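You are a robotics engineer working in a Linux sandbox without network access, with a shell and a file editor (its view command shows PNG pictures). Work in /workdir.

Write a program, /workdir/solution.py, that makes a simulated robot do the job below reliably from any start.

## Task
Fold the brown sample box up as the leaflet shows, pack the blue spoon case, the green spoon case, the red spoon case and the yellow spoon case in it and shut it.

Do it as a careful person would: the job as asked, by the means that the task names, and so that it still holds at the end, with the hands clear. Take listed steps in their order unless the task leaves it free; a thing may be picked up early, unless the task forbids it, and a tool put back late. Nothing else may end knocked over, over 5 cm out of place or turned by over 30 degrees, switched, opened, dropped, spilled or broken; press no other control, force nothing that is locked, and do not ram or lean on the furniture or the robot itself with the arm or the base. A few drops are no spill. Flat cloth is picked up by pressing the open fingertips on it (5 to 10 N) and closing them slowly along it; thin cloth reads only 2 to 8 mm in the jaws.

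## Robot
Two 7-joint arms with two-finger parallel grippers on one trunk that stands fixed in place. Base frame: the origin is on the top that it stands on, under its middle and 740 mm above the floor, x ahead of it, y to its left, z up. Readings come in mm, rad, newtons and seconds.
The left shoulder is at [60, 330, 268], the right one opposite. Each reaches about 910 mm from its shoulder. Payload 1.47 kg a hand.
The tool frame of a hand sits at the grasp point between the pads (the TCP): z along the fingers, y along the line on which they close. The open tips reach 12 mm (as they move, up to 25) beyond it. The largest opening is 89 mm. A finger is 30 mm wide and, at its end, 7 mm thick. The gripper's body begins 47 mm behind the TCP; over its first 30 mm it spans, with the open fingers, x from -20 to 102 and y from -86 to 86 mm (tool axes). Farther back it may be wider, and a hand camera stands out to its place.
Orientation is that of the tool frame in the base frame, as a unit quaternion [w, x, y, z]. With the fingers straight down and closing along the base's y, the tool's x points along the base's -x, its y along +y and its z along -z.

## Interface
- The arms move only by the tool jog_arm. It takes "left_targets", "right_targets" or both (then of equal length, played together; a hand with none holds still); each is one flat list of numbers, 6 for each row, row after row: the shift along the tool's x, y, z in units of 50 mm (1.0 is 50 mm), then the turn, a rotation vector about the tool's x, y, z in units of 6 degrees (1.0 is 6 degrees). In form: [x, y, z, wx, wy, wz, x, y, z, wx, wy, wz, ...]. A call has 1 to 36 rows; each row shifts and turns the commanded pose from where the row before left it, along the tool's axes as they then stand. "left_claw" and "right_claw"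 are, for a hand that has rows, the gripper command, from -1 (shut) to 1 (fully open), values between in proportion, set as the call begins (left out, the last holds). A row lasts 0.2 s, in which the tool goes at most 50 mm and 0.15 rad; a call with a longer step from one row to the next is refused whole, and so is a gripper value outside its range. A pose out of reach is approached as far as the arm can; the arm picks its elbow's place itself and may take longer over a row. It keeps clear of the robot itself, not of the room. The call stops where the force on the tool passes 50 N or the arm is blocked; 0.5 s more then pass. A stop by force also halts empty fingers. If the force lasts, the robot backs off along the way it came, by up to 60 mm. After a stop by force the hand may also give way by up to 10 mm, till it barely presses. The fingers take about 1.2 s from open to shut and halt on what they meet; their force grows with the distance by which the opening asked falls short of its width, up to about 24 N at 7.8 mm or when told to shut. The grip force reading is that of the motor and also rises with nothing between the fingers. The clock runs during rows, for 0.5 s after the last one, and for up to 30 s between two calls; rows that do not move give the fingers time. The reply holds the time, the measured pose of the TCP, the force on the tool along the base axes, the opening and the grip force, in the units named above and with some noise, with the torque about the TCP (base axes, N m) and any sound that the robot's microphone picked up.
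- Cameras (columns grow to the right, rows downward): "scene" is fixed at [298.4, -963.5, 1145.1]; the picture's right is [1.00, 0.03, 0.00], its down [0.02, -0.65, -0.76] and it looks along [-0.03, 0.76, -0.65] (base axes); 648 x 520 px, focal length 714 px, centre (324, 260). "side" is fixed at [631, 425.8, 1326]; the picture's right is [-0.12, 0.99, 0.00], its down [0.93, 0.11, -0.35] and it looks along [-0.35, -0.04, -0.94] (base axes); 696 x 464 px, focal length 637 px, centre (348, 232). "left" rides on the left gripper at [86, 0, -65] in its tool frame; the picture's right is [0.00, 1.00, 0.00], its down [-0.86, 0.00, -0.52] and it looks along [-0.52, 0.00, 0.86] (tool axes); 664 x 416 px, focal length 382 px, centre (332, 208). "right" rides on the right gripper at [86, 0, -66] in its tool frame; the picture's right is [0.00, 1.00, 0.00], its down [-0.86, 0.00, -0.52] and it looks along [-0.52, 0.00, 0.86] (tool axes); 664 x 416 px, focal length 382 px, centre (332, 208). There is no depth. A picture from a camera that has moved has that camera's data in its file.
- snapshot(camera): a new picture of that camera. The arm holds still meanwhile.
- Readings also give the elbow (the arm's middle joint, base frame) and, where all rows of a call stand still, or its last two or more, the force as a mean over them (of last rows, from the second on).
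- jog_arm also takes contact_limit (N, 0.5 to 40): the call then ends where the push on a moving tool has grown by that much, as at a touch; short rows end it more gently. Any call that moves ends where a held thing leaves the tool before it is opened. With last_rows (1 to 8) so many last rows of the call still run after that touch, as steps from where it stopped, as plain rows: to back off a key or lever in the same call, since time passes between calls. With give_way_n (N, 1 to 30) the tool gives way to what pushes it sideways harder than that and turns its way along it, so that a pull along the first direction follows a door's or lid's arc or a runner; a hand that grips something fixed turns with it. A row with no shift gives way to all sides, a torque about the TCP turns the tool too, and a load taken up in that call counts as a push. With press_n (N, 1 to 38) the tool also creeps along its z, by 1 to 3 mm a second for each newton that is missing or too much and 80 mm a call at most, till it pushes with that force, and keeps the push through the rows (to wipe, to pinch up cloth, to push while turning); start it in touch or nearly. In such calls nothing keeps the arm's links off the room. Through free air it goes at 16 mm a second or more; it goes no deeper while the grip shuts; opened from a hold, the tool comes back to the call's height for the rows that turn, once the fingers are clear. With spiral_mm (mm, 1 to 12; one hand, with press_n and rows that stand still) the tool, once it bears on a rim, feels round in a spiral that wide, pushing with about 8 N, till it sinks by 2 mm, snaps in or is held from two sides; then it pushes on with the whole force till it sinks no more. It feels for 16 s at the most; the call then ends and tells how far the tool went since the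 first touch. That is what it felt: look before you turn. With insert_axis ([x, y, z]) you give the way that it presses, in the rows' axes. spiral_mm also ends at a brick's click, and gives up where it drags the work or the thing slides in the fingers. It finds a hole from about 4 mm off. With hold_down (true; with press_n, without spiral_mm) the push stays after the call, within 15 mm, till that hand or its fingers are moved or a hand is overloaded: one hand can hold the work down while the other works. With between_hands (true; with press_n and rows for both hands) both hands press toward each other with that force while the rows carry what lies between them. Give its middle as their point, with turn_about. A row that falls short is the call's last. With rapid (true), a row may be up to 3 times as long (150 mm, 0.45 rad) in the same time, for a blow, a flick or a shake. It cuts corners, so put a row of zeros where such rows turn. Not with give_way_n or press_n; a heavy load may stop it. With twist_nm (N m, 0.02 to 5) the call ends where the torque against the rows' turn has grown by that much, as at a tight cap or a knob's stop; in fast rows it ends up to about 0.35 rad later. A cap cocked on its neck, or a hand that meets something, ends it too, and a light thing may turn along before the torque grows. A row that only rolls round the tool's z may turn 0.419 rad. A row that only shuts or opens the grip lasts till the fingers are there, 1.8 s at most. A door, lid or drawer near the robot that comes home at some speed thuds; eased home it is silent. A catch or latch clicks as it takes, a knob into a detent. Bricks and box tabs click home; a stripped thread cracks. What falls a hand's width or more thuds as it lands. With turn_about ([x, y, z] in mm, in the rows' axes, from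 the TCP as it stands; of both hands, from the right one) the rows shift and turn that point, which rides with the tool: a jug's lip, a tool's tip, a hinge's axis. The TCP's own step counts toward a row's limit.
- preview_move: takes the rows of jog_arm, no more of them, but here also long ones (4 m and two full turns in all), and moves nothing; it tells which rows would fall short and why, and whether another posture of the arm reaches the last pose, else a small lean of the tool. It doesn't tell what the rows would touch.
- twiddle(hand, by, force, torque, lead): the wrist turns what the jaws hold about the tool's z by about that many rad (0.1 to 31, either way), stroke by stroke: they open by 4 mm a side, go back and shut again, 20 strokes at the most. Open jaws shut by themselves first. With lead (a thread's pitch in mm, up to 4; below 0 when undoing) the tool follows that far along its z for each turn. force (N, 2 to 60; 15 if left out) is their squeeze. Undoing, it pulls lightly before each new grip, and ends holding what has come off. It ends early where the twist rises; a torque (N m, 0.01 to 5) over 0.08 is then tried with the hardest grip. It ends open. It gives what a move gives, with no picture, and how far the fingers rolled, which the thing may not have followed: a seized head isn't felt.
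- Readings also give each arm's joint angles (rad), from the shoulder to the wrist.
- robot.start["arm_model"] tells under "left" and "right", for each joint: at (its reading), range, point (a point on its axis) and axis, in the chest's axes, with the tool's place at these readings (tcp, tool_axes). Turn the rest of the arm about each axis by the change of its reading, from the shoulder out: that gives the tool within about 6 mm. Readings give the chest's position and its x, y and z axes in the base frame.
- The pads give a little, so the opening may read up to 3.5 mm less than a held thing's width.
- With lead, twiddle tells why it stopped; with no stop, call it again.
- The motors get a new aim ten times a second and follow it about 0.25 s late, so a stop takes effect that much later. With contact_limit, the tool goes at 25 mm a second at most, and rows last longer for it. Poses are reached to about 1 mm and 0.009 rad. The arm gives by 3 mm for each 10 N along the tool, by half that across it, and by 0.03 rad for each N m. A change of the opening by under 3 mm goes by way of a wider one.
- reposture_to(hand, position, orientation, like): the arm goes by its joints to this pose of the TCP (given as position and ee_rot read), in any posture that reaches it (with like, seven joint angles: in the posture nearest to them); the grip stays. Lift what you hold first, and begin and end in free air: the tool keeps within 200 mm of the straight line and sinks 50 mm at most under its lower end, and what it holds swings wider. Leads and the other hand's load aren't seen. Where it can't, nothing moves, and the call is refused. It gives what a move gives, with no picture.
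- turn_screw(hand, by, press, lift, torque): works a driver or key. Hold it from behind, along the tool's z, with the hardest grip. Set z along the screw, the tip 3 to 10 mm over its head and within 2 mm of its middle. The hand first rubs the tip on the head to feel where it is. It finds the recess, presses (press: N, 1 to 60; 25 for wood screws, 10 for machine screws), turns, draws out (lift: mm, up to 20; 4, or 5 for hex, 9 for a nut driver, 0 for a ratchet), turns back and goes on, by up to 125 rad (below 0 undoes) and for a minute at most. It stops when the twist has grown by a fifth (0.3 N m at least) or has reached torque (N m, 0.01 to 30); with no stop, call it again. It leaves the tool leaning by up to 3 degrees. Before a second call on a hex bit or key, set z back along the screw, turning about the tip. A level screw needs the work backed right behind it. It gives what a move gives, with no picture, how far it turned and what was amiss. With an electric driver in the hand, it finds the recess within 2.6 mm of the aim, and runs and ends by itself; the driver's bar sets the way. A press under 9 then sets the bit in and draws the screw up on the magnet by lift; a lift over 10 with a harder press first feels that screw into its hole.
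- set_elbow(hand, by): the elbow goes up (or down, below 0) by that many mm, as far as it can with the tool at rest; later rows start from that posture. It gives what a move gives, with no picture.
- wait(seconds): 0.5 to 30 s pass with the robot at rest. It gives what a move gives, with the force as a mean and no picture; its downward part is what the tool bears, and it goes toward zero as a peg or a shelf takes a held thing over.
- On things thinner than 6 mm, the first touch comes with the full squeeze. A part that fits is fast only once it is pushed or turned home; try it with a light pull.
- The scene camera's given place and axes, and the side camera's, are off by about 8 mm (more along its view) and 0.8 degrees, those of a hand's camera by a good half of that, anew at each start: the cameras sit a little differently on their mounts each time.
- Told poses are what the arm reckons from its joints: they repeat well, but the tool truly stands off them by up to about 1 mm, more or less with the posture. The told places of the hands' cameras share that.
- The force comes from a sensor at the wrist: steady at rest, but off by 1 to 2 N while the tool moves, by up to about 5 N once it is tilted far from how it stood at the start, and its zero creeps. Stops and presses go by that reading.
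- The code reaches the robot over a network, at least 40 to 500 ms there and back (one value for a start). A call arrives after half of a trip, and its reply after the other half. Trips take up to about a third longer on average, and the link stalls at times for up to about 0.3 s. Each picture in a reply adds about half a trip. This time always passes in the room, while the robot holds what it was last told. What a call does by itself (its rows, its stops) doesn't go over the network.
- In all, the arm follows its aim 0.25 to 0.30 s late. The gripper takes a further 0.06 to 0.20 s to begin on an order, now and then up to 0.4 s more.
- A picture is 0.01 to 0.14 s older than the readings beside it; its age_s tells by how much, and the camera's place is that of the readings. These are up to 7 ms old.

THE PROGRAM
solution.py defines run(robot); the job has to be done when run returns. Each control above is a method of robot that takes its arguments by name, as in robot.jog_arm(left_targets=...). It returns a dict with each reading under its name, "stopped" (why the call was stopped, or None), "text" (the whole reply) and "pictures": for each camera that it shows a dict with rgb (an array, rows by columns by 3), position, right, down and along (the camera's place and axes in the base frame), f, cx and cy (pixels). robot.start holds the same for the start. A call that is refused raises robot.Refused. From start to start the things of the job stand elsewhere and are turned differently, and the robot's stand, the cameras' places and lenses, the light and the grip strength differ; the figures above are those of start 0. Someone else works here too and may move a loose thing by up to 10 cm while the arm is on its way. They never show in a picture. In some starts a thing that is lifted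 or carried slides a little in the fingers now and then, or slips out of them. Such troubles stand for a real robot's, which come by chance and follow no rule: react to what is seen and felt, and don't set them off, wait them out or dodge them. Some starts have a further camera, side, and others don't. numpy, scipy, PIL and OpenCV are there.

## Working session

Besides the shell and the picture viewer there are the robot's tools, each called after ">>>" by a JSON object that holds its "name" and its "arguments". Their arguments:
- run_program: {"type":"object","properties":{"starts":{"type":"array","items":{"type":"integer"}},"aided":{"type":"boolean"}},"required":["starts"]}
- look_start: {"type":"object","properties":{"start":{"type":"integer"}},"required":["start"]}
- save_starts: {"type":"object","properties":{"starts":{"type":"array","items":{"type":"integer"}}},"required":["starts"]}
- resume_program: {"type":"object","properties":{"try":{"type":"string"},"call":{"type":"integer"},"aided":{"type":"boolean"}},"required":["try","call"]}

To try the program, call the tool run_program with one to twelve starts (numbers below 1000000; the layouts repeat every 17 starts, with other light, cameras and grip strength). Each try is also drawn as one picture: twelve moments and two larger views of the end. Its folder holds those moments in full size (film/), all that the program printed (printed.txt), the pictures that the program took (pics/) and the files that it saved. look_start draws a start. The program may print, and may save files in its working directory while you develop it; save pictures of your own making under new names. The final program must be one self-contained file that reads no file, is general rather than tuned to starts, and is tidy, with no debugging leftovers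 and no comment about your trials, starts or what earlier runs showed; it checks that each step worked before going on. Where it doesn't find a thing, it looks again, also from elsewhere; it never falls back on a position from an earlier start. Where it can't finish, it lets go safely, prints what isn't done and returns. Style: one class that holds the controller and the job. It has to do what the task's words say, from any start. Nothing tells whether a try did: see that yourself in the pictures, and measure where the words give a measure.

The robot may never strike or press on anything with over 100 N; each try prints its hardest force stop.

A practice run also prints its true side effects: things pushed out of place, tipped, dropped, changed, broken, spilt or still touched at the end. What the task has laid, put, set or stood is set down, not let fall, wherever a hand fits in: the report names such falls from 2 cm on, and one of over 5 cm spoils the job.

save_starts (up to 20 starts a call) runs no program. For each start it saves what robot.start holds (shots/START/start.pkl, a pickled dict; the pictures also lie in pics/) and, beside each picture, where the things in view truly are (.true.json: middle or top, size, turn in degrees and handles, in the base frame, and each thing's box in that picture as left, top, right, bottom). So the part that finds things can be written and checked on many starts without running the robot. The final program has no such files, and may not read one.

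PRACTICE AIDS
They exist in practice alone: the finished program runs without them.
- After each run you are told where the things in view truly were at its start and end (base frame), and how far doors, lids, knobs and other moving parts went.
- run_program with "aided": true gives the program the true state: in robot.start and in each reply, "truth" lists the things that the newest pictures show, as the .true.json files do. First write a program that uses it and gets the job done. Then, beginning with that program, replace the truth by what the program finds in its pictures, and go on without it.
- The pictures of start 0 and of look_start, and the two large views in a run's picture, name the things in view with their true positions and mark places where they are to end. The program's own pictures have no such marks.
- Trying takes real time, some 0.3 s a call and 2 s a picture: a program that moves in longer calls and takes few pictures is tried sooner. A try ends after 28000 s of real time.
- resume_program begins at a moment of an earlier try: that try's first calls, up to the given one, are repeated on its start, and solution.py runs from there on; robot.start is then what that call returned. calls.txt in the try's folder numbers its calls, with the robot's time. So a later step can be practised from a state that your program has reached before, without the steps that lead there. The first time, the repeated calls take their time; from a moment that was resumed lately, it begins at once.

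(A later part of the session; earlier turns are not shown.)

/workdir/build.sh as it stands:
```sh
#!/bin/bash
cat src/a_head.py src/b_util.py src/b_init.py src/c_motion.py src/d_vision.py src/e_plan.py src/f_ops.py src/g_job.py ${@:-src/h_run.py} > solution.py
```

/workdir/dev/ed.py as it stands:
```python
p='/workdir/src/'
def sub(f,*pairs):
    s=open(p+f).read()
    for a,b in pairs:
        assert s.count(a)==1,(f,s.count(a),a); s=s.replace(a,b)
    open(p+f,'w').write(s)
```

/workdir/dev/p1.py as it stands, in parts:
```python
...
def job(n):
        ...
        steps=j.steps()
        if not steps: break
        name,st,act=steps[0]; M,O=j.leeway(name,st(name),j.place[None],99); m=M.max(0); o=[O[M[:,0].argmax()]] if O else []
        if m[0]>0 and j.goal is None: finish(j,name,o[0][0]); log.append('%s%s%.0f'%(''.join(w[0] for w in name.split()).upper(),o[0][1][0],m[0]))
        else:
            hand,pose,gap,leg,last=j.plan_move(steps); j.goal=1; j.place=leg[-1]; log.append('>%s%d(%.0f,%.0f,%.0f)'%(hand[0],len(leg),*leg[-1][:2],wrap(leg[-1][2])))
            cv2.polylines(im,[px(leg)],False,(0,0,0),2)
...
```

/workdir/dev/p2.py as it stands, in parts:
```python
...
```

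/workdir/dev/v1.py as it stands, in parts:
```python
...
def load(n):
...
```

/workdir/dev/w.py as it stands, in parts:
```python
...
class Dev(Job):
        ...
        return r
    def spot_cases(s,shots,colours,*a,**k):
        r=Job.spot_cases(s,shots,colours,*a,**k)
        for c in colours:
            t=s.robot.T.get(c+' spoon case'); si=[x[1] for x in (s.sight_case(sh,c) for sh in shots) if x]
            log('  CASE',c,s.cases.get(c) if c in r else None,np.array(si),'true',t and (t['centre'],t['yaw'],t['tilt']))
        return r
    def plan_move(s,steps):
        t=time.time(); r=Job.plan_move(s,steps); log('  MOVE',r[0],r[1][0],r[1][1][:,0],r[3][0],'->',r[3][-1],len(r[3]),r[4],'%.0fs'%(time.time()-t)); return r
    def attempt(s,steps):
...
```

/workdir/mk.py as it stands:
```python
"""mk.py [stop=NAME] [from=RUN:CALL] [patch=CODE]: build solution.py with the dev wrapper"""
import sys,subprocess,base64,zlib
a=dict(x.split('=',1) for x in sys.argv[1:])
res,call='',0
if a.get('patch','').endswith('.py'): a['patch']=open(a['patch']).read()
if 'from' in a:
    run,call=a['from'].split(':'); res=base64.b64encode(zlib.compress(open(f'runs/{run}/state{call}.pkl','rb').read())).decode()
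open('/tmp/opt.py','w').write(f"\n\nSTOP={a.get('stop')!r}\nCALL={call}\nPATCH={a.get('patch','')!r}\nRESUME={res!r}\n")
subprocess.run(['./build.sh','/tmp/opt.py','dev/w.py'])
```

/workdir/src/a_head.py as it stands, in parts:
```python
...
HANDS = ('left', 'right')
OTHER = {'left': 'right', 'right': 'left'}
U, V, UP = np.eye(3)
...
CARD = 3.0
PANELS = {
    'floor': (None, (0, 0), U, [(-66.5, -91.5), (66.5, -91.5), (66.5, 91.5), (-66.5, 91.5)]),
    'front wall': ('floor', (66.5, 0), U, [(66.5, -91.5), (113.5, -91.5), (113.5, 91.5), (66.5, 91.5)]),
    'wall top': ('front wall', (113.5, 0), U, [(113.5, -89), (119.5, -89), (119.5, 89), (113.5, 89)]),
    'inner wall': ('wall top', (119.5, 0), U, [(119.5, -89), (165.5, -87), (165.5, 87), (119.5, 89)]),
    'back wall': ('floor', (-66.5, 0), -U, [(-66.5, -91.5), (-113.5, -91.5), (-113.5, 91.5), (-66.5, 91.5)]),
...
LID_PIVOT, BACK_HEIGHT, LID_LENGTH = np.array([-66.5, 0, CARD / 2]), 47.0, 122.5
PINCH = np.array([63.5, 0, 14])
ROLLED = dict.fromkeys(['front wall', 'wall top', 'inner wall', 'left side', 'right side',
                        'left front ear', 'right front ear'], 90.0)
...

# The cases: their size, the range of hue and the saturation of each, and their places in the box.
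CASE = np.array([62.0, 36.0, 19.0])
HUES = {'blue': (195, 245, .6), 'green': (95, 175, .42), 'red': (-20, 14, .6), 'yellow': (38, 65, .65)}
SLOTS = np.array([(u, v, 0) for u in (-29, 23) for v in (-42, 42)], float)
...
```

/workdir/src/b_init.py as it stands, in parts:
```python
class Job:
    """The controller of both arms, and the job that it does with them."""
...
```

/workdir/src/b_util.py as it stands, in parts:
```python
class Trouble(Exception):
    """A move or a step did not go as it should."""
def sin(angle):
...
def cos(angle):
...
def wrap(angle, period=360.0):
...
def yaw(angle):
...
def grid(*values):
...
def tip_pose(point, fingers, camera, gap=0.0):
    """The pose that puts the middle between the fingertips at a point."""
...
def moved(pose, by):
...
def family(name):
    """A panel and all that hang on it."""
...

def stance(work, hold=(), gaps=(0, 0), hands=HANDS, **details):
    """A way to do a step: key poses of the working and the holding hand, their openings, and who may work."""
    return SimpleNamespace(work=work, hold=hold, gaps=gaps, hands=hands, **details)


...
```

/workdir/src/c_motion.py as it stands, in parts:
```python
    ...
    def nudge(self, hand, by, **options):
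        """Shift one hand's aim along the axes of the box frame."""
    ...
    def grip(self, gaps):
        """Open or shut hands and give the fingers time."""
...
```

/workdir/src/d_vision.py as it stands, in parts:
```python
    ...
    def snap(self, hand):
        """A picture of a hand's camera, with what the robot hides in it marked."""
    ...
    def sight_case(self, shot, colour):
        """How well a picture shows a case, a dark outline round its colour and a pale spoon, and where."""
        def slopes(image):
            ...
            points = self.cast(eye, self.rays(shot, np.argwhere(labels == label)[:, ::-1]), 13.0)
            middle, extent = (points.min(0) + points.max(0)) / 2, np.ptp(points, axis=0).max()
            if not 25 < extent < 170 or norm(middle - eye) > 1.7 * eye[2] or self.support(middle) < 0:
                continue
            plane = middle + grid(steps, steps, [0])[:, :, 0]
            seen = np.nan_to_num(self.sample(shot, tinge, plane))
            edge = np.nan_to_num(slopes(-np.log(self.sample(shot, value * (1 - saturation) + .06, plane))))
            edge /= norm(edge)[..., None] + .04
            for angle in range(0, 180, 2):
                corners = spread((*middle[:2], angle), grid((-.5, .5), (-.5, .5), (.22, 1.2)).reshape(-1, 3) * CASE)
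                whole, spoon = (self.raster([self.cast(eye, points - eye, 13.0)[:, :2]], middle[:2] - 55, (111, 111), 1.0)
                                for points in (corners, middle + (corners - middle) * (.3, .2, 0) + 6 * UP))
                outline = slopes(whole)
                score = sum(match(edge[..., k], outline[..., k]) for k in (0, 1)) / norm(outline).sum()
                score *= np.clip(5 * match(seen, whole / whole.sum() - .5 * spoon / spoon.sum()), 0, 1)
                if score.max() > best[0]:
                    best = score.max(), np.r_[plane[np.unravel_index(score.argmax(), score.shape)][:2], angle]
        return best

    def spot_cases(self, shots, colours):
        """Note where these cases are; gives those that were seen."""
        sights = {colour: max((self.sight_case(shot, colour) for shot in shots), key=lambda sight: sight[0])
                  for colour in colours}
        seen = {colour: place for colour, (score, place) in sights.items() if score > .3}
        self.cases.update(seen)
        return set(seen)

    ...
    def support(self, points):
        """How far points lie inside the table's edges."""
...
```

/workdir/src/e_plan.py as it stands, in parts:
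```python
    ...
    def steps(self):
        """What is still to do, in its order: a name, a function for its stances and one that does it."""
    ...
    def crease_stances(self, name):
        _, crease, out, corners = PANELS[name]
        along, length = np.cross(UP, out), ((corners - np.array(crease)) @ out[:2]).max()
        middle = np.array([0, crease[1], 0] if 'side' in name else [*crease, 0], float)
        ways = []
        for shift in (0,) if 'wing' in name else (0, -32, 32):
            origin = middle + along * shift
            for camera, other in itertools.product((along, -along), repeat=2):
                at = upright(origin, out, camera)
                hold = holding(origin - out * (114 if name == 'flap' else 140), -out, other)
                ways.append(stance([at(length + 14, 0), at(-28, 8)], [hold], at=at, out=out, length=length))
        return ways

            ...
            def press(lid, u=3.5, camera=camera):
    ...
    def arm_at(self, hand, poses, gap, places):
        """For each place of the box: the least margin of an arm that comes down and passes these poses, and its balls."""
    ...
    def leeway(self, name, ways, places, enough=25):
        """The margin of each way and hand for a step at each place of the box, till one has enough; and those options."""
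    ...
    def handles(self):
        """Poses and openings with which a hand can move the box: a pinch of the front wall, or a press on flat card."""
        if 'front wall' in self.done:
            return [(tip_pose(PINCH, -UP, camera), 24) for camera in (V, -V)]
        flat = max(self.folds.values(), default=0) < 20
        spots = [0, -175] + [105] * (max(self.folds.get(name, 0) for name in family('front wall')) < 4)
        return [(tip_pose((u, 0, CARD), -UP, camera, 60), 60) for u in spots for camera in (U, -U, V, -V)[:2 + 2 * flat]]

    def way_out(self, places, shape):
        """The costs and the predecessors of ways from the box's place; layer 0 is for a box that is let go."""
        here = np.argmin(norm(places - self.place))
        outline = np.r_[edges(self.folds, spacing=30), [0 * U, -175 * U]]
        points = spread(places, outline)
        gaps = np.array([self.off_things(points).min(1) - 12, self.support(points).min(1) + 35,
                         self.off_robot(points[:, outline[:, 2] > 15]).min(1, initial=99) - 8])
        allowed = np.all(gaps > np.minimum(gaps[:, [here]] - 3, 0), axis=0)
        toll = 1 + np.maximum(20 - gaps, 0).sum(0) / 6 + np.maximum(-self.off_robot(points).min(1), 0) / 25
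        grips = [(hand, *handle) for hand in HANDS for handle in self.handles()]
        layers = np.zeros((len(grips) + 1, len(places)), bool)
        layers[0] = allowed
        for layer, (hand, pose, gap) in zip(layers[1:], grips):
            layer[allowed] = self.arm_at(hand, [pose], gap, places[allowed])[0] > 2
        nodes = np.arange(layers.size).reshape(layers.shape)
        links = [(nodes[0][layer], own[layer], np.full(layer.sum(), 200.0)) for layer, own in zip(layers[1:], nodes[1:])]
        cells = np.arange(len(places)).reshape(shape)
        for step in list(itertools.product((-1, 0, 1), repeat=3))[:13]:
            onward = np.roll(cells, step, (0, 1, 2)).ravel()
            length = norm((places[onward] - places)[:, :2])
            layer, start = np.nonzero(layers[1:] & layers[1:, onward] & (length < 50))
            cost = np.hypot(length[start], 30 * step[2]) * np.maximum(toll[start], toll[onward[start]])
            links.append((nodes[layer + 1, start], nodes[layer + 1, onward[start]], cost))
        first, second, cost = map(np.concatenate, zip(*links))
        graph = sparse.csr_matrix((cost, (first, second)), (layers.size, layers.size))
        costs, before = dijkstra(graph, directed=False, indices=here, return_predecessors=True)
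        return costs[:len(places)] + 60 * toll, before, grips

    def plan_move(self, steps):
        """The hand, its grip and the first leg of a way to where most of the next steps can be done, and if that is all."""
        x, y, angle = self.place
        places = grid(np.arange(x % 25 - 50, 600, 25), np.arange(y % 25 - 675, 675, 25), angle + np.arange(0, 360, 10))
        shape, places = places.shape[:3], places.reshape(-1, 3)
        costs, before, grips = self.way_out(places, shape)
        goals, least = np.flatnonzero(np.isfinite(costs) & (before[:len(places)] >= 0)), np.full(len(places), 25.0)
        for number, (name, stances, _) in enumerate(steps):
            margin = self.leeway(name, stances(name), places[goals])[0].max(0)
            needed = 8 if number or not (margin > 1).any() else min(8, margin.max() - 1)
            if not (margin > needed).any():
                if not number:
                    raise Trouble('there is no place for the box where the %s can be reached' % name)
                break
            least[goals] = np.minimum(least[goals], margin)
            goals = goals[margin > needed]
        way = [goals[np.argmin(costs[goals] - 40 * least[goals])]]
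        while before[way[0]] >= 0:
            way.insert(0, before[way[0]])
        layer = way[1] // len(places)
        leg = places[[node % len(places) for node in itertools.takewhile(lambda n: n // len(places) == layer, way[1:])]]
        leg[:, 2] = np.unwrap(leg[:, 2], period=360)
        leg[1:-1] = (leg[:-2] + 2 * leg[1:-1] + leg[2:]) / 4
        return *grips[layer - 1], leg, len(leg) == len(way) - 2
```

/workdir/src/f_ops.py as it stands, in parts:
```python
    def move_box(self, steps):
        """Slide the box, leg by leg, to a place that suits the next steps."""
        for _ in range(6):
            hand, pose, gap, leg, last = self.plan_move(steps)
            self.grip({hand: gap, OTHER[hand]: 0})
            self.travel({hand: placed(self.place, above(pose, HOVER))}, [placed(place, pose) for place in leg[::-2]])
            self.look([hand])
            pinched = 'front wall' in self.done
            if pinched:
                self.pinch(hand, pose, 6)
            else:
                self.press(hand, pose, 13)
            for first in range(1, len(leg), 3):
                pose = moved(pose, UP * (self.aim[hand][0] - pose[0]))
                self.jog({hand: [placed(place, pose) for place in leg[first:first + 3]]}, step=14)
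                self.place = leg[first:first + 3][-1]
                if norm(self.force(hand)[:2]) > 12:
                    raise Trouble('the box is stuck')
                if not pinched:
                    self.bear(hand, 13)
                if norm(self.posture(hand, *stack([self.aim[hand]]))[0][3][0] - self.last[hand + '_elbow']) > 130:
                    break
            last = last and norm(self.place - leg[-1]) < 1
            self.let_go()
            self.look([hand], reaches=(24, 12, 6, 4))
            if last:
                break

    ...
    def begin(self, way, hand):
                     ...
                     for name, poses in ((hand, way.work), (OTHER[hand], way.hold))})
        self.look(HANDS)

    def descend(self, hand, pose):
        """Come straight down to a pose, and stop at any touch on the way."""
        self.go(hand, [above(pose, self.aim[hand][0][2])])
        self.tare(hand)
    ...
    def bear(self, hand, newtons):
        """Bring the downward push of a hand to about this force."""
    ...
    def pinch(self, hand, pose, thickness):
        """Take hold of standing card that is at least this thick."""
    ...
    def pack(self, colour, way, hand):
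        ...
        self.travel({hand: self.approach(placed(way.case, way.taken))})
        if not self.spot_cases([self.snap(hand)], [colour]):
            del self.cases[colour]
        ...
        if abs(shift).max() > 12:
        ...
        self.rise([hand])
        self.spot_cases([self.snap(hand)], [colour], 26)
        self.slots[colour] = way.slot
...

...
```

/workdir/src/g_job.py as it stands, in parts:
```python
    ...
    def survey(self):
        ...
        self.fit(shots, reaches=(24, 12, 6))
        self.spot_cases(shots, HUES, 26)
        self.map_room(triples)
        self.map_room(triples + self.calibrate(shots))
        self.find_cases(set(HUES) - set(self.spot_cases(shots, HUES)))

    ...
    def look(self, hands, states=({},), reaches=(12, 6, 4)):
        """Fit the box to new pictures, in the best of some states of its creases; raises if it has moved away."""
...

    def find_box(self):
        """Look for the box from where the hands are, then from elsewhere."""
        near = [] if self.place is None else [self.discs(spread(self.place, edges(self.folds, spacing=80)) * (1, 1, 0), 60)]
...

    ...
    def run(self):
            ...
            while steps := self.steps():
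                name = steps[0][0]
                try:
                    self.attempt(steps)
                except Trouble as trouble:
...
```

View /workdir/v/m.png

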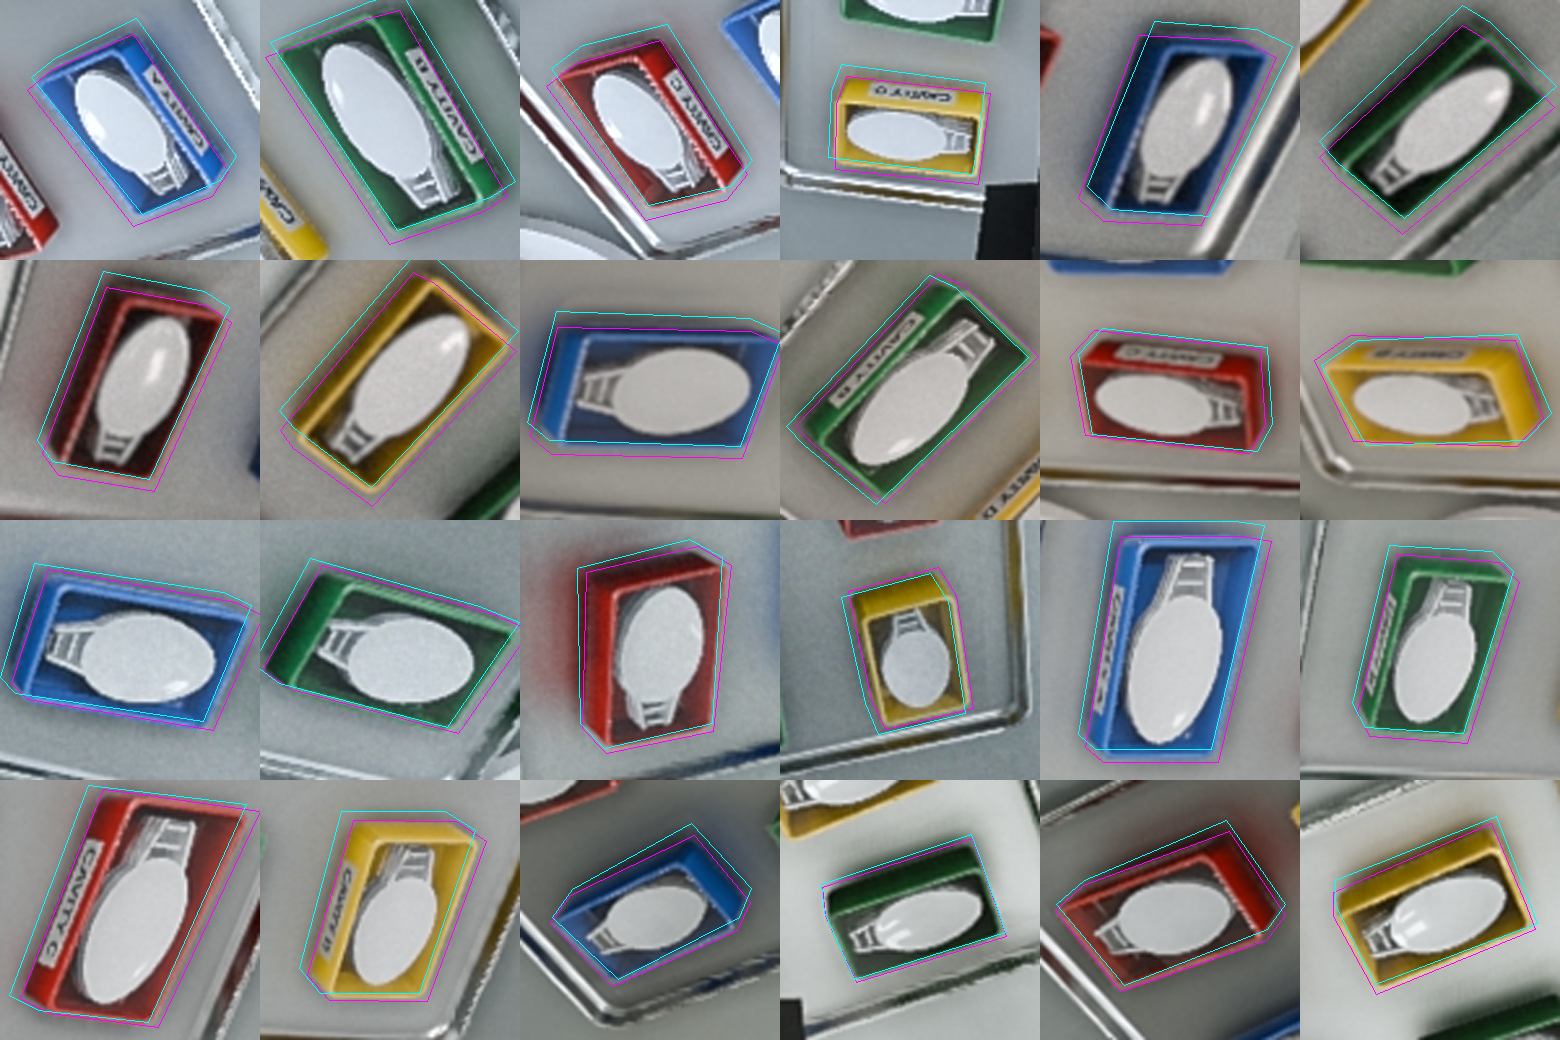

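```bash
cd /workdir && python - <<'E'
import sys; sys.path.insert(0,'dev')
from ed import sub
sub('d_vision.py',("grid((-.5, .5), (-.5, .5), (.22, 1.2)).reshape(-1, 3) * CASE)","CASE_CORNERS)"),
("outline = slopes(whole)","outline = slopes(cv2.GaussianBlur(np.float32(whole), (0, 0), .8))"),
("for angle in range(0, 180, 2):\n                corners","for angle in range(0, 180, 3):\n                corners"))
sub('a_head.py',("CASE = np.array([62.0, 36.0, 19.0])\n","CASE_WIDTH = 36.0\nCASE_CORNERS = np.array(list(itertools.product((-29, 29), (-16, 16), (5, 20))), float)\n"),("their size, the range","their width, the corners of their dark outline, the range"))
sub('e_plan.py',("CASE[1]","CASE_WIDTH"))
E
./build.sh; cat > dev/c2.py <<'E'
from v1 import *
res=[]
for n in map(int,sys.argv[1:]):
    j,triples,cal=load(n); j.__dict__.update(pickle.load(open(f'sv/job{n}.pkl','rb'))); t0=time.time(); line=[]
    for c in HUES:
        t=j.T[c+' spoon case']; l=[]
        for s in [t[0] for t in triples]+cal:
            sc,p=j.sight_case(s,c)
            if sc>.35:
                e=np.r_[(np.r_[p[:2]-t['centre'][:2],0]@yaw(t['yaw']))[:2],wrap(p[2]-t['yaw'],180)]
                l.append('%.2f(%s)'%(sc,','.join('%.0f'%v for v in e)))
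        line.append(c[0].upper()+' '+' '.join(sorted(l)[::-1]))
    print(n,' | '.join(line),'%.0fs'%(time.time()-t0))
E
(python dev/c2.py 0 1 2 3 4 5 & python dev/c2.py 6 7 8 9 10 11; wait)
```

```text
6 B 0.73(-0,-1,0) 0.69(-1,-2,0) 0.44(-2,-1,0) | G 0.70(-1,-2,-1) 0.64(1,-0,-1) | R 0.74(-1,-1,-2) 0.68(1,0,-2) 0.57(-3,-2,1) 0.54(0,-1,1) | Y 0.68(1,-1,-2) 0.55(1,20,-2) 0.51(0,-1,-2) 8s
7 B 0.67(-1,0,0) 0.66(0,1,0) 0.62(1,1,0) 0.53(1,2,0) 0.52(-1,1,0) | G 0.63(-1,2,5) 0.63(-1,1,2) 0.60(-0,0,-1) 0.53(-1,1,-1) 0.45(-1,1,-1) | R 0.64(0,-2,1) 0.60(1,1,1) 0.56(1,-2,1) 0.53(1,1,-2) 0.53(-0,-2,1) | Y 0.67(0,1,1) 0.67(-0,-2,1) 0.66(0,0,1) 0.56(-1,-2,1) 11s
8 B 0.64(-0,-0,0) | G 0.37(1,-0,-1) | R 0.64(0,-0,1) | Y 0.49(-0,2,1) 0.44(-0,0,1) 3s
9 B 0.68(-2,-1,0) 0.68(-1,0,0) 0.59(-1,-1,0) 0.58(3,-1,0) 0.47(3,1,0) 0.43(2,-1,3) | G 0.73(-1,-1,-1) 0.65(-1,-1,-1) 0.64(-1,-2,-1) | R 0.72(-1,-2,1) 0.59(-2,-0,-2) 0.58(3,-0,1) 0.57(-2,0,-2) 0.54(2,-0,1) | Y 0.79(-1,-0,1) 0.53(3,4,-2) 0.40(-0,0,1) 0.39(0,0,1) 8s
10 B 0.82(0,1,2) 0.75(1,1,-1) 0.64(2,2,2) | G 0.70(1,1,1) 0.49(3,2,1) 0.48(-1,1,1) | R 0.77(1,-1,0) 0.71(1,2,0) | Y 0.78(-1,0,0) 0.75(3,-0,0) 0.75(1,0,0) 5s
11 B 0.78(0,1,-2) 0.56(0,1,1) 0.42(-3,4,-8) | G 0.82(0,2,0) 0.45(1,1,0) 0.41(-2,4,-6) | R 0.74(-0,3,2) 0.71(-2,-0,2) 0.52(0,1,-1) | Y 0.64(-1,-1,2) 0.48(-1,3,-1) 0.42(-1,3,-1) 7s
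0 B 0.61(2,-1,5) 0.50(1,-1,-1) 0.49(1,-0,-1) 0.44(1,-1,2) | G 0.52(2,1,1) 0.52(1,-0,1) | R 0.54(2,-3,0) 0.52(2,-1,0) 0.41(-29,12,84) 0.39(-18,-1,24) | Y 0.46(1,-2,0) 0.41(1,-5,0) 7s
1 B 0.82(2,-0,-1) 0.79(1,0,-1) 0.78(2,1,-1) 0.67(1,-1,2) 0.63(2,-1,2) 0.63(1,0,-1) 0.51(1,1,-1) | G 0.79(2,2,1) 0.75(2,2,1) 0.55(2,2,1) 0.50(2,2,1) | R 0.77(1,0,0) 0.74(2,-0,0) 0.71(1,1,0) 0.68(2,1,0) 0.66(1,1,0) | Y 0.75(3,1,0) 0.75(2,1,0) 0.73(2,2,0) 0.51(1,-0,0) 9s
2 B 0.75(-1,1,0) 0.56(4,4,0) 0.44(2,2,0) | G 0.70(-0,1,-1) 0.56(2,3,-1) 0.50(6,4,-1) 0.43(8,-24,2) | R 0.66(0,1,-2) 0.55(5,6,-2) 0.48(3,4,4) | Y 0.58(7,5,-2) 0.41(4,4,-5) 6s
3 B 0.68(2,4,1) 0.67(2,1,1) 0.64(3,0,-2) 0.62(2,4,1) 0.57(0,1,1) | G 0.51(-1,2,0) 0.48(-0,1,0) 0.46(-5,5,3) | R 0.65(2,1,-1) 0.59(0,4,-1) 0.57(1,4,-1) 0.55(-1,0,-1) | Y 0.66(1,4,-1) 0.64(-1,-1,2) 0.52(-1,-2,5) 9s
4 B 0.72(1,1,1) 0.66(0,-0,1) 0.45(-24,0,-2) | G 0.73(8,7,0) 0.71(2,1,3) 0.41(0,-4,0) | R 0.67(1,1,2) 0.64(1,2,2) 0.43(3,-7,-1) | Y 0.69(1,1,2) 0.57(2,-5,2) 0.51(14,3,2) 6s
5 B 0.65(1,2,-2) 0.54(2,3,1) 0.54(1,-0,1) | G 0.63(0,2,0) 0.52(1,1,-3) 0.51(1,2,0) | R 0.67(1,2,-1) 0.60(1,-1,2) 0.60(0,2,-1) 0.58(1,1,2) | Y 0.63(1,-1,-1) 8s
```

```bash
cd /workdir && python - <<'E'
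import sys; sys.path.insert(0,'dev')
from ed import sub
sub('a_head.py',("PINCH = np.array([63.5, 0, 14])\n","PINCH = np.array([63.5, 0, 17])\nCREASED = ['left side', 'right side', 'flap', 'left wing', 'right wing']\n"))
sub('b_util.py',('''def stance(''','''def crease_middle(name):
    """The middle of the crease of a side, a wing or the flap."""
    u, v = PANELS[name][1]
    return np.array([u, v, 0.0])


def stance(''' ))
s=open('src/b_util.py').read()
a=s.index('def crease_middle'); b=s.index('def stance(')
open('src/b_util.py','w').write(s[:a]+s[b:])
sub('e_plan.py',("        middle = np.array([0, crease[1], 0] if 'side' in name else [*crease, 0], float)\n",""),
("origin = middle + along * shift","origin = np.r_[crease, 0] + along * shift"),
('''        """Poses and openings with which a hand can move the box: a pinch of the front wall, or a press on flat card."""
        if 'front wall' in self.done:
            return [(tip_pose(PINCH, -UP, camera), 24) for camera in (V, -V)]
        flat = max(self.folds.values(), default=0) < 20
        spots = [0, -175] + [105] * (max(self.folds.get(name, 0) for name in family('front wall')) < 4)
        return [(tip_pose((u, 0, CARD), -UP, camera, 60), 60) for u in spots for camera in (U, -U, V, -V)[:2 + 2 * flat]]
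''','''        """Poses in which a hand can move the box: a pinch of a standing wall or, while there is none, a press."""
        if 'front wall' in self.done:
            return [tip_pose(PINCH, -UP, camera) for camera in (V, -V)]
        poses = []
        for name in [name for name in CREASED if name in self.done][:2]:
            _, crease, out, _ = PANELS[name]
            wall = out * cos(self.folds[name]) + UP * sin(self.folds[name])
            poses += [tip_pose(np.r_[crease, CARD / 2] + 18 * wall, -wall, np.cross(way, out)) for way in (UP, -UP)]
        return poses or [tip_pose((u, 0, CARD), -UP, camera) for u in (0, -175) for camera in (U, -U, V, -V)]
'''),
("""        grips = [(hand, *handle) for hand in HANDS for handle in self.handles()]
""","""        grips = list(itertools.product(HANDS, self.handles()))
"""),
("""        for layer, (hand, pose, gap) in zip(layers[1:], grips):
            layer[allowed] = self.arm_at(hand, [pose], gap, places[allowed])[0] > 2
""","""        for layer, (hand, pose) in zip(layers[1:], grips):
            layer[allowed] = self.arm_at(hand, [pose], 24, places[allowed])[0] > 2
"""),
("""        for step in list(itertools.product((-1, 0, 1), repeat=3))[:13]:
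""","""        for step in [step for step in itertools.product((-1, 0, 1), repeat=3) if step > (0, 0, 0)]:
"""),
("""        places = grid(np.arange(x % 25 - 50, 600, 25), np.arange(y % 25 - 675, 675, 25), angle + np.arange(0, 360, 10))
""","""        turns = np.arange(0, 360 if self.done else 1, 10)  # a press cannot turn the flat blank
        places = grid(np.arange(x % 25 - 50, 600, 25), np.arange(y % 25 - 675, 675, 25), angle + turns)
"""),
("""            layer, start = np.nonzero(layers[1:] & layers[1:, onward] & (length < 50))
""","""            layer, start = np.nonzero(layers[1:] & layers[1:, onward] & (length < 50) & (shape[2] > abs(step[2])))
"""),
("""    def plan_move(self, steps):
""","""    def opening(self, steps):
        \"\"\"The steps with the first crease in front to which the flat blank can be brought.\"\"\"
        for name in CREASED[self.tries['opening'] % len(CREASED):] + CREASED:
            order = sorted(steps, key=lambda step: step[0] != name)
            with suppress(Trouble):
                if self.leeway(name, order[0][1](name), self.place[None])[0].max() > 0 or self.plan_move(order):
                    return order
        raise Trouble('there is no place for the flat box where a crease can be reached')

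    def plan_move(self, steps):
"""))
sub('f_ops.py',("""            hand, pose, gap, leg, last = self.plan_move(steps)
            self.grip({hand: gap, OTHER[hand]: 0})
""","""            hand, pose, leg, last = self.plan_move(steps)
            self.grip(dict.fromkeys(HANDS, 0))
"""),
("""            pinched = 'front wall' in self.done
            if pinched:
                self.pinch(hand, pose, 6)
            else:
                self.press(hand, pose, 13)
""","""            if self.done:
                self.pinch(hand, pose, 6 if 'front wall' in self.done else 1.5)
                self.nudge(hand, UP)
            else:
                self.press(hand, pose, 11)
"""),
("""                if not pinched:
                    self.bear(hand, 13)
""","""                if not self.done:
                    self.bear(hand, 11)
"""),
("""            self.look([hand], reaches=(24, 12, 6, 4))
""","""            self.locate([hand])
"""),
("self.spot_cases([self.snap(hand)], [colour], 26)","self.spot_cases([self.snap(hand)], [colour])"))
sub('d_vision.py',("if score > .3}","if score > .42}"))
sub('g_job.py',("self.spot_cases(shots, HUES, 26)","self.spot_cases(shots, HUES)"),
("""    def find_box(self):
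""","""    def locate(self, hands=HANDS):
        \"\"\"Find the box again after it may have moved.\"\"\"
        try:
            self.look(hands, reaches=(24, 12, 6, 4))
        except Trouble:
            self.find_box()

    def find_box(self):
"""),
("""                    try:
                        self.look(HANDS)
                    except Trouble:
                        self.find_box()
""","""                    self.locate()
"""),
("""                name = steps[0][0]
                try:
""","""                steps = steps if self.done else self.opening(steps)
                name = steps[0][0]
                try:
"""))
sub('e_plan.py',("CREASED[self.tries['opening'] % len(CREASED):] + CREASED:","sorted(CREASED, key=lambda name: self.tries[name] // 3):"))
s=open('dev/p1.py').read()
s=s.replace("        if not steps: break\n","        if not steps: break\n        if not j.done: steps=j.opening(steps)\n").replace("hand,pose,gap,leg,last","hand,pose,leg,last")
open('dev/p1.py','w').write(s)
s=open('dev/w.py').read()
s=s.replace("r[3][0],'->',r[3][-1],len(r[3]),r[4]","r[2][0],'->',r[2][-1],len(r[2]),r[3]").replace("si=[x[1] for x in (s.sight_case(sh,c) for sh in shots) if x]","si=[]").replace("np.array(si),","'%.2f'%s.sc.get(c,0),")
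s=s.replace("    def spot_cases(s,shots,colours,*a,**k):\n","    def sight_case(s,shot,c):\n        r=Job.sight_case(s,shot,c); s.sc[c]=max(s.sc.get(c,0),r[0]); return r\n    def spot_cases(s,shots,colours,*a,**k):\n        s.sc={}\n")
open('dev/w.py','w').write(s)
E
./build.sh; (timeout 280 python dev/p1.py 0 1 2 3 4 5 & timeout 280 python dev/p1.py 6 7 8 9 10 11; wait)
```

```text
0 >r12(270,-144,12) LSr12 RSl36 LFEr10 >r12(295,-94,-88) LBEl31 RFEr40 RBEl38 FWr10 LWl28 >r19(295,106,92) RWr27 Fr30 Bl40 Gl40 Rr40 Yl40 BWr23 >r5(295,6,92) Lr25 10s
1 >r7(249,109,10) LSr20 >r10(299,9,90) RSl18 LFEl40 LBEr40 RFEl35 RBEr37 FWl31 >r12(274,259,80) LWl14 RWr9 Fr40 Bl40 Gl40 >r6(299,159,90) Rl40 Yl21 BWr23 Lr28 9s
2 >r10(127,-171,-115) RSl18 >l18(327,-271,45) LSr28 LFEr30 LBEr25 RFEl40 >r9(327,-221,-25) RBEl30 FWr21 >l18(227,-171,145) LWl17 RWr20 Fr11 Br40 Gr40 >l8(327,-246,75) Rr34 Yr3 BWr23 Lr24 13s
3 >l8(240,-216,28) LSr19 RSl21 LFEr25 >r15(290,-191,-92) LBEl27 RFEr38 RBEr9 FWr12 LWl23 >l4(290,-241,-72) >r3(290,-291,-72) RWr15 Fl20 Bl40 Gl40 Rr39 >r6(315,-166,-92) Yl23 BWl21 Ll17 12s
4 there is no place for the flat box where a crease can be reached 1s
5 >l8(240,-213,28) LSr18 RSl17 LFEr25 >l8(265,-63,68) LBEr40 RFEl40 RBEl13 >r16(265,-263,-82) FWr17 LWl12 RWr8 Fl20 Bl40 Gl40 Rl40 Yr2 >l4(315,-188,-92) BWl13 Ll14 8s
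6 >r2(239,-1,-7) LSr6 RSl3 LFEr28 >r11(264,-151,-97) LBEl24 RFEr40 RBEr21 >r5(289,-251,-87) FWr37 LWr18 >l4(314,-226,-67) RWr9 Fl16 Br16 Gr16 Rl16 Yl16 BWl12 >r8(289,-351,-97) Ll24 12s
7 >l12(254,-266,7) LSr9 RSl9 LFEr11 >l10(254,-66,67) LBEr40 RFEl37 RBEl12 >r16(304,-241,-83) FWr34 LWr22 >l2(279,-216,-73) RWr23 Fl40 Bl40 Gr40 Rr40 Yl40 >l18(304,-16,97) BWr23 Lr22 11s
8 Fr6 >l11(64,88,104) LSr13 >r3(14,138,94) RSl17 >r15(214,-137,94) LFEr9 LBEr20 >l20(139,-62,-6) >r9(89,-137,-86) RFEl9 RBEl9 >r8(264,-212,-66) FWr25 LWr4 RWr7 Br40 Gr32 Rr40 >l8(189,-37,-106) Yr17 BWl10 >r17(39,163,-6) Ll24 20s
9 Fr11 >l13(207,107,91) LSl21 >r3(257,57,81) RSr10 >r5(207,-43,71) LFEl11 LBEr13 RFEl10 >l22(257,57,-89) RBEl22 FWr27 >r5(257,-43,-89) LWr10 RWl11 Br40 Gr40 Rr40 Yr40 >r4(257,-118,-89) BWl23 >r25(257,7,91) Lr2 18s
10 >l10(239,-222,22) LSr15 RSl0 LFEr17 >r9(289,-22,82) LBEr40 RFEl40 RBEr25 FWl21 >l18(239,-97,-88) LWr9 RWl14 Fl12 Br40 Gl40 Rr40 Yr40 >l4(314,-172,-88) BWl23 Ll23 10s
11 LSr22 >r9(272,-66,84) RSl18 LFEl40 LBEr40 RFEl20 >r19(297,-116,-86) RBEl19 FWr12 LWl20 >r19(322,134,84) RWl16 Fr16 Br16 Gl16 Rr16 Yl16 BWr16 Lr10 10s
```

```bash
cd /workdir && cat > dev/p6.py <<'E'
from p2 import *
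n=int(sys.argv[1]); j=job(n); print(j.place,j.table)
x,y,a=j.place; places=grid(np.arange(x%25-50,600,25),np.arange(y%25-675,675,25),[a]); shape=places.shape[:3]; places=places.reshape(-1,3)
costs,before,grips=j.way_out(places,shape)
for name in CREASED[:3]:
    M,O=j.leeway(name,j.crease_stances(name),places); m=M.max(0).reshape(shape[:2]); ok=np.isfinite(costs).reshape(shape[:2])
    print(name)
    for i in range(shape[0])[::-1]:
        if ok[i].any() or (m[i]>0).any(): print('%4.0f'%places.reshape(*shape[:2],3)[i,0,0],''.join(('#' if v>8 else '+' if v>0 else '.') if o else ('o' if v>0 else ' ') for v,o in zip(m[i][::-1],ok[i][::-1])))
E
python dev/p6.py 4; python dev/p4.py 4 'left side' '[(228,127,-11),(228,-150,-11),(253,-150,-11)]' 0;  python dev/p4.py 4 'left side' '[(228,102,-11)]' 8 | cut -c1-200
```

```text
[152.8  76.6  19.1] [[ -1.  -0. 350.]
 [  0.   1. 594.]
 [ -1.  -0. 362.]
 [  1.  -0. 146.]]
left side
 278                                 ooooooo               
 253                       o         ooooooo               
 228                                  ooo                  
 178                        .................              
 153                        ..............                 
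 128                        .............                  
 103                              .......                  
right side
 278                         ooooooooooooooooo             
 253                          ooooooooooooooo              
 228                           ooooooooooooo               
 203                            ooooooo    o               
 178                        .................              
 153                        ..............                 
 128                        .............                  
 103                              .......                  
flap
 178                   o    .................              
 153                   o    ..............                 
 128                        .............                  
 103                              .......                  
[228. 127. -11.] [ -95.2   -3.6  -95.2  -99.   -95.2   -3.6  -95.2  -99.   -88.3  -38.3  -88.3  -99.   -99.   -99.   -99.   -99.  -102.    28.9 -102.   -99.  -102.    28.9 -102.   -99.   -99. ]
limit 41.825376416249654 180.95371964376685 122.0
[ 228. -150.  -11.] [-76.7 -99.  -76.7 -99.  -99.  -99.  -99.  -99.  -99.  -99.  -99.  -99.  -99.  -99.  -99.  -99.  -76.9 -99.  -76.9 -99.  -76.9 -99.  -76.9 -99.  -99. ]
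limit 15.141905076843997 202.21384728548233 122.0
[ 253. -150.  -11.] [-77.8 -99.  -77.8 -99.  -99.  -99.  -99.  -99.  -76.9 -99.  -76.9 -99.  -99.  -99.  -99.  -99.  -76.4 -99.  -76.4 -99.  -76.4 -99.  -76.4 -99.  -99. ]
limit 30.478527159461322 199.9053255011638 97.0
[228. 102. -11.] [ -98.6   10.7  -98.6   -4.5  -98.6    2.7  -98.6   -4.5  -91.8  -21.6  -91.8  -21.6  -99.   -99.   -99.   -99.  -104.9   38.4 -104.9  -99.  -104.9   34.  -104.9  -99.   -99. ]
limit 38.42640737382361 190.53252940788747 122.0
    [59.6] l m[144.  79.  70.] span[343. 327. 254.] roll[1.  1.  0.9] q6[0.8 0.5 0.4] field [94. 60. 79.]@[17 10 10] feet 200
       [57.6] r m[112. 124.] span[520. 508.] roll[1.4 1.5] q6[1.2 1. ] field [86. 58.]@[19  5] feet 109
    [59.6] r m[110.  60.  84.] span[260. 239. 325.] roll[1.3 1.3 1.4] q6[0.8 0.4 0.5] field [74. 60. 79.]@[20 10 10] feet 200
       [10.7] l m[23. 11.] span[173. 161.] roll[ 0.2 -0.2] q6[0.8 0.3] field [50. 58.]@[20  5] feet 109
    [59.6] l m[144.  79.  70.] span[343. 327. 254.] roll[1.  1.  0.9] q6[0.8 0.5 0.4] field [94. 60. 79.]@[17 10 10] feet 200
       [57.6] r m[112. 121.] span[520. 508.] roll[-1.7 -1.7] q6[1.2 1. ] field [86. 58.]@[19  4] feet 75
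    [59.6] r m[110.  60.  84.] span[260. 239. 325.] roll[1.3 1.3 1.4] q6[0.8 0.4 0.5] field [74. 60. 79.]@[20 10 10] feet 200
       [-4.5] l m[-5. -3.] span[173. 161.] roll[-2.9  2.9] q6[0.8 0.3] field [50. 58.]@[20  4] feet 75
    [2.7] l m[78. 78. 64.] span[343. 327. 254.] roll[-2.1 -2.1 -2.3] q6[0.8 0.5 0.4] field [64.  3. 28.]@[12 12 12] feet 200
       [57.6] r m[112. 124.] span[520. 508.] roll[1.4 1.5] q6[1.2 1. ] field [86. 58.]@[19  5] feet 109
    [2.7] r m[106.  60.  84.] span[260. 239. 325.] roll[-1.8 -1.8 -1.8] q6[0.8 0.4 0.5] field [64.  3. 28.]@[12 12 12] feet 200
       [10.7] l m[23. 11.] span[173. 161.] roll[ 0.2 -0.2] q6[0.8 0.3] field [50. 58.]@[20  5] feet 109
    [2.7] l m[78. 78. 64.] span[343. 327. 254.] roll[-2.1 -2.1 -2.3] q6[0.8 0.5 0.4] field [64.  3. 28.]@[12 12 12] feet 200
       [57.6] r m[112. 121.] span[520. 508.] roll[-1.7 -1.7] q6[1.2 1. ] field [86. 58.]@[19  4] feet 75
    [2.7] r m[106.  60.  84.] span[260. 239. 325.] roll[-1.8 -1.8 -1.8] q6[0.8 0.4 0.5] field [64.  3. 28.]@[12 12 12] feet 200
       [-4.5] l m[-5. -3.] span[173. 161.] roll[-2.9  2.9] q6[0.8 0.3] field [50. 58.]@[20  4] feet 75
```

```bash
cd /workdir && python - <<'E'
import sys; sys.path.insert(0,'dev')
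from ed import sub
sub('e_plan.py',("self.support(points).min(1) + 35,","self.support(points).min(1) / 2 + 50,"))
E
./build.sh; (timeout 280 python dev/p1.py 0 1 2 3 4 5 & timeout 280 python dev/p1.py 6 7 8 9 10 11; wait); python mk.py
```

```text
0 >r4(295,56,12) LSr15 RSl18 LFEr13 LBEr13 RFEl40 >r11(320,-94,-88) RBEl18 FWr17 LWl17 >r19(295,106,92) RWr27 Fr30 Bl40 Gl40 Rr40 Yl40 BWr23 >r5(295,6,92) Lr25 12s
1 >r10(324,34,10) LSr16 RSl18 LFEr18 LBEr18 RFEl18 RBEl18 >r16(274,-241,-80) FWr16 LWl10 RWl11 Fl40 Bl40 Gl40 Rl40 Yl40 >l9(299,-41,-90) BWl23 Ll25 8s
2 >r10(127,-171,-115) RSl18 >l18(327,-271,45) LSr28 LFEr30 LBEr25 RFEl40 >r9(327,-221,-25) RBEl30 FWr21 >l18(227,-171,145) LWl17 RWr20 Fr11 Br40 Gr40 >l8(327,-246,75) Rr34 Yr3 BWr23 Lr24 15s
3 >l8(240,-216,28) LSr19 RSl21 LFEr25 >r13(290,-191,-92) LBEl27 RFEr38 RBEr9 FWr12 LWl23 >l3(290,-241,-72) >r3(290,-291,-72) RWr15 Fl20 Bl40 Gl40 Rr39 >r6(315,-166,-92) Yl23 BWl21 Ll17 14s
4 >l12(228,-198,19) LSr8 RSl21 LFEr10 >r10(278,-23,79) LBEr12 RFEl12 RBEr12 FWl12 >r3(253,27,69) LWr13 >r4(253,102,89) RWl16 Fr21 Br37 Gl37 Rr37 Yl37 BWr8 >r2(278,102,89) Lr12 12s
5 >l9(265,-238,28) LSr24 RSl34 LFEr36 >l13(315,-163,-92) LBEl18 RFEr23 RBEr10 FWr19 LWl6 >r20(290,62,88) RWl11 Fr20 Bl40 Gr40 Rr40 Yr26 BWr10 >r3(290,12,98) Lr24 11s
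6 >r5(314,-1,-7) LSr16 RSl16 LFEr16 LBEr14 RFEl16 RBEl16 >r11(289,-251,-87) FWr37 LWr18 >l3(314,-226,-67) RWr9 Fl16 Br16 Gr16 Rl16 Yl16 BWl12 >r6(289,-351,-97) Ll24 10s
7 >r8(279,-166,7) LSr27 RSl29 LFEr26 >r12(304,-241,-103) LBEl26 RFEr34 RBEr9 FWr10 >l5(329,-166,-63) LWr9 RWl9 Fl9 Bl9 Gr9 Rr9 Yr9 >r17(304,-16,97) BWr23 Lr22 12s
8 Fr6 >l11(64,88,104) LSr13 >r3(14,138,94) RSl17 >r15(214,-137,94) LFEr9 LBEr20 >l20(139,-62,-6) >r9(89,-137,-86) RFEl9 RBEl9 >r8(264,-212,-66) FWr25 LWr4 RWr7 Br40 Gr32 Rr40 >l8(189,-37,-106) Yr17 BWl10 >r17(39,163,-6) Ll24 22s
9 Fr11 >l13(207,107,91) LSl21 >r3(257,57,81) RSr10 >r5(207,-43,71) LFEl11 LBEr13 RFEl10 >l22(257,57,-89) RBEl22 FWr27 >r5(257,-43,-89) LWr10 RWl11 Br40 Gr40 Rr40 Yr40 >r4(257,-118,-89) BWl23 >r25(257,7,91) Lr2 19s
10 >l10(264,-222,22) LSr25 RSl33 LFEr25 >r12(314,-122,-88) LBEl17 RFEr24 RBEl24 FWr21 LWl20 >r19(314,103,92) RWr9 Fr24 Br24 Gl24 Rr24 Yr24 BWr23 Lr14 9s
11 LSr22 >r9(297,9,84) RSl24 LFEl40 LBEr40 RFEl32 RBEr33 FWl19 >r18(247,-91,-86) LWr9 RWl15 Fl9 Br40 Gl40 Rr40 Yl40 >r4(322,-141,-86) BWl16 Ll16 10s
```

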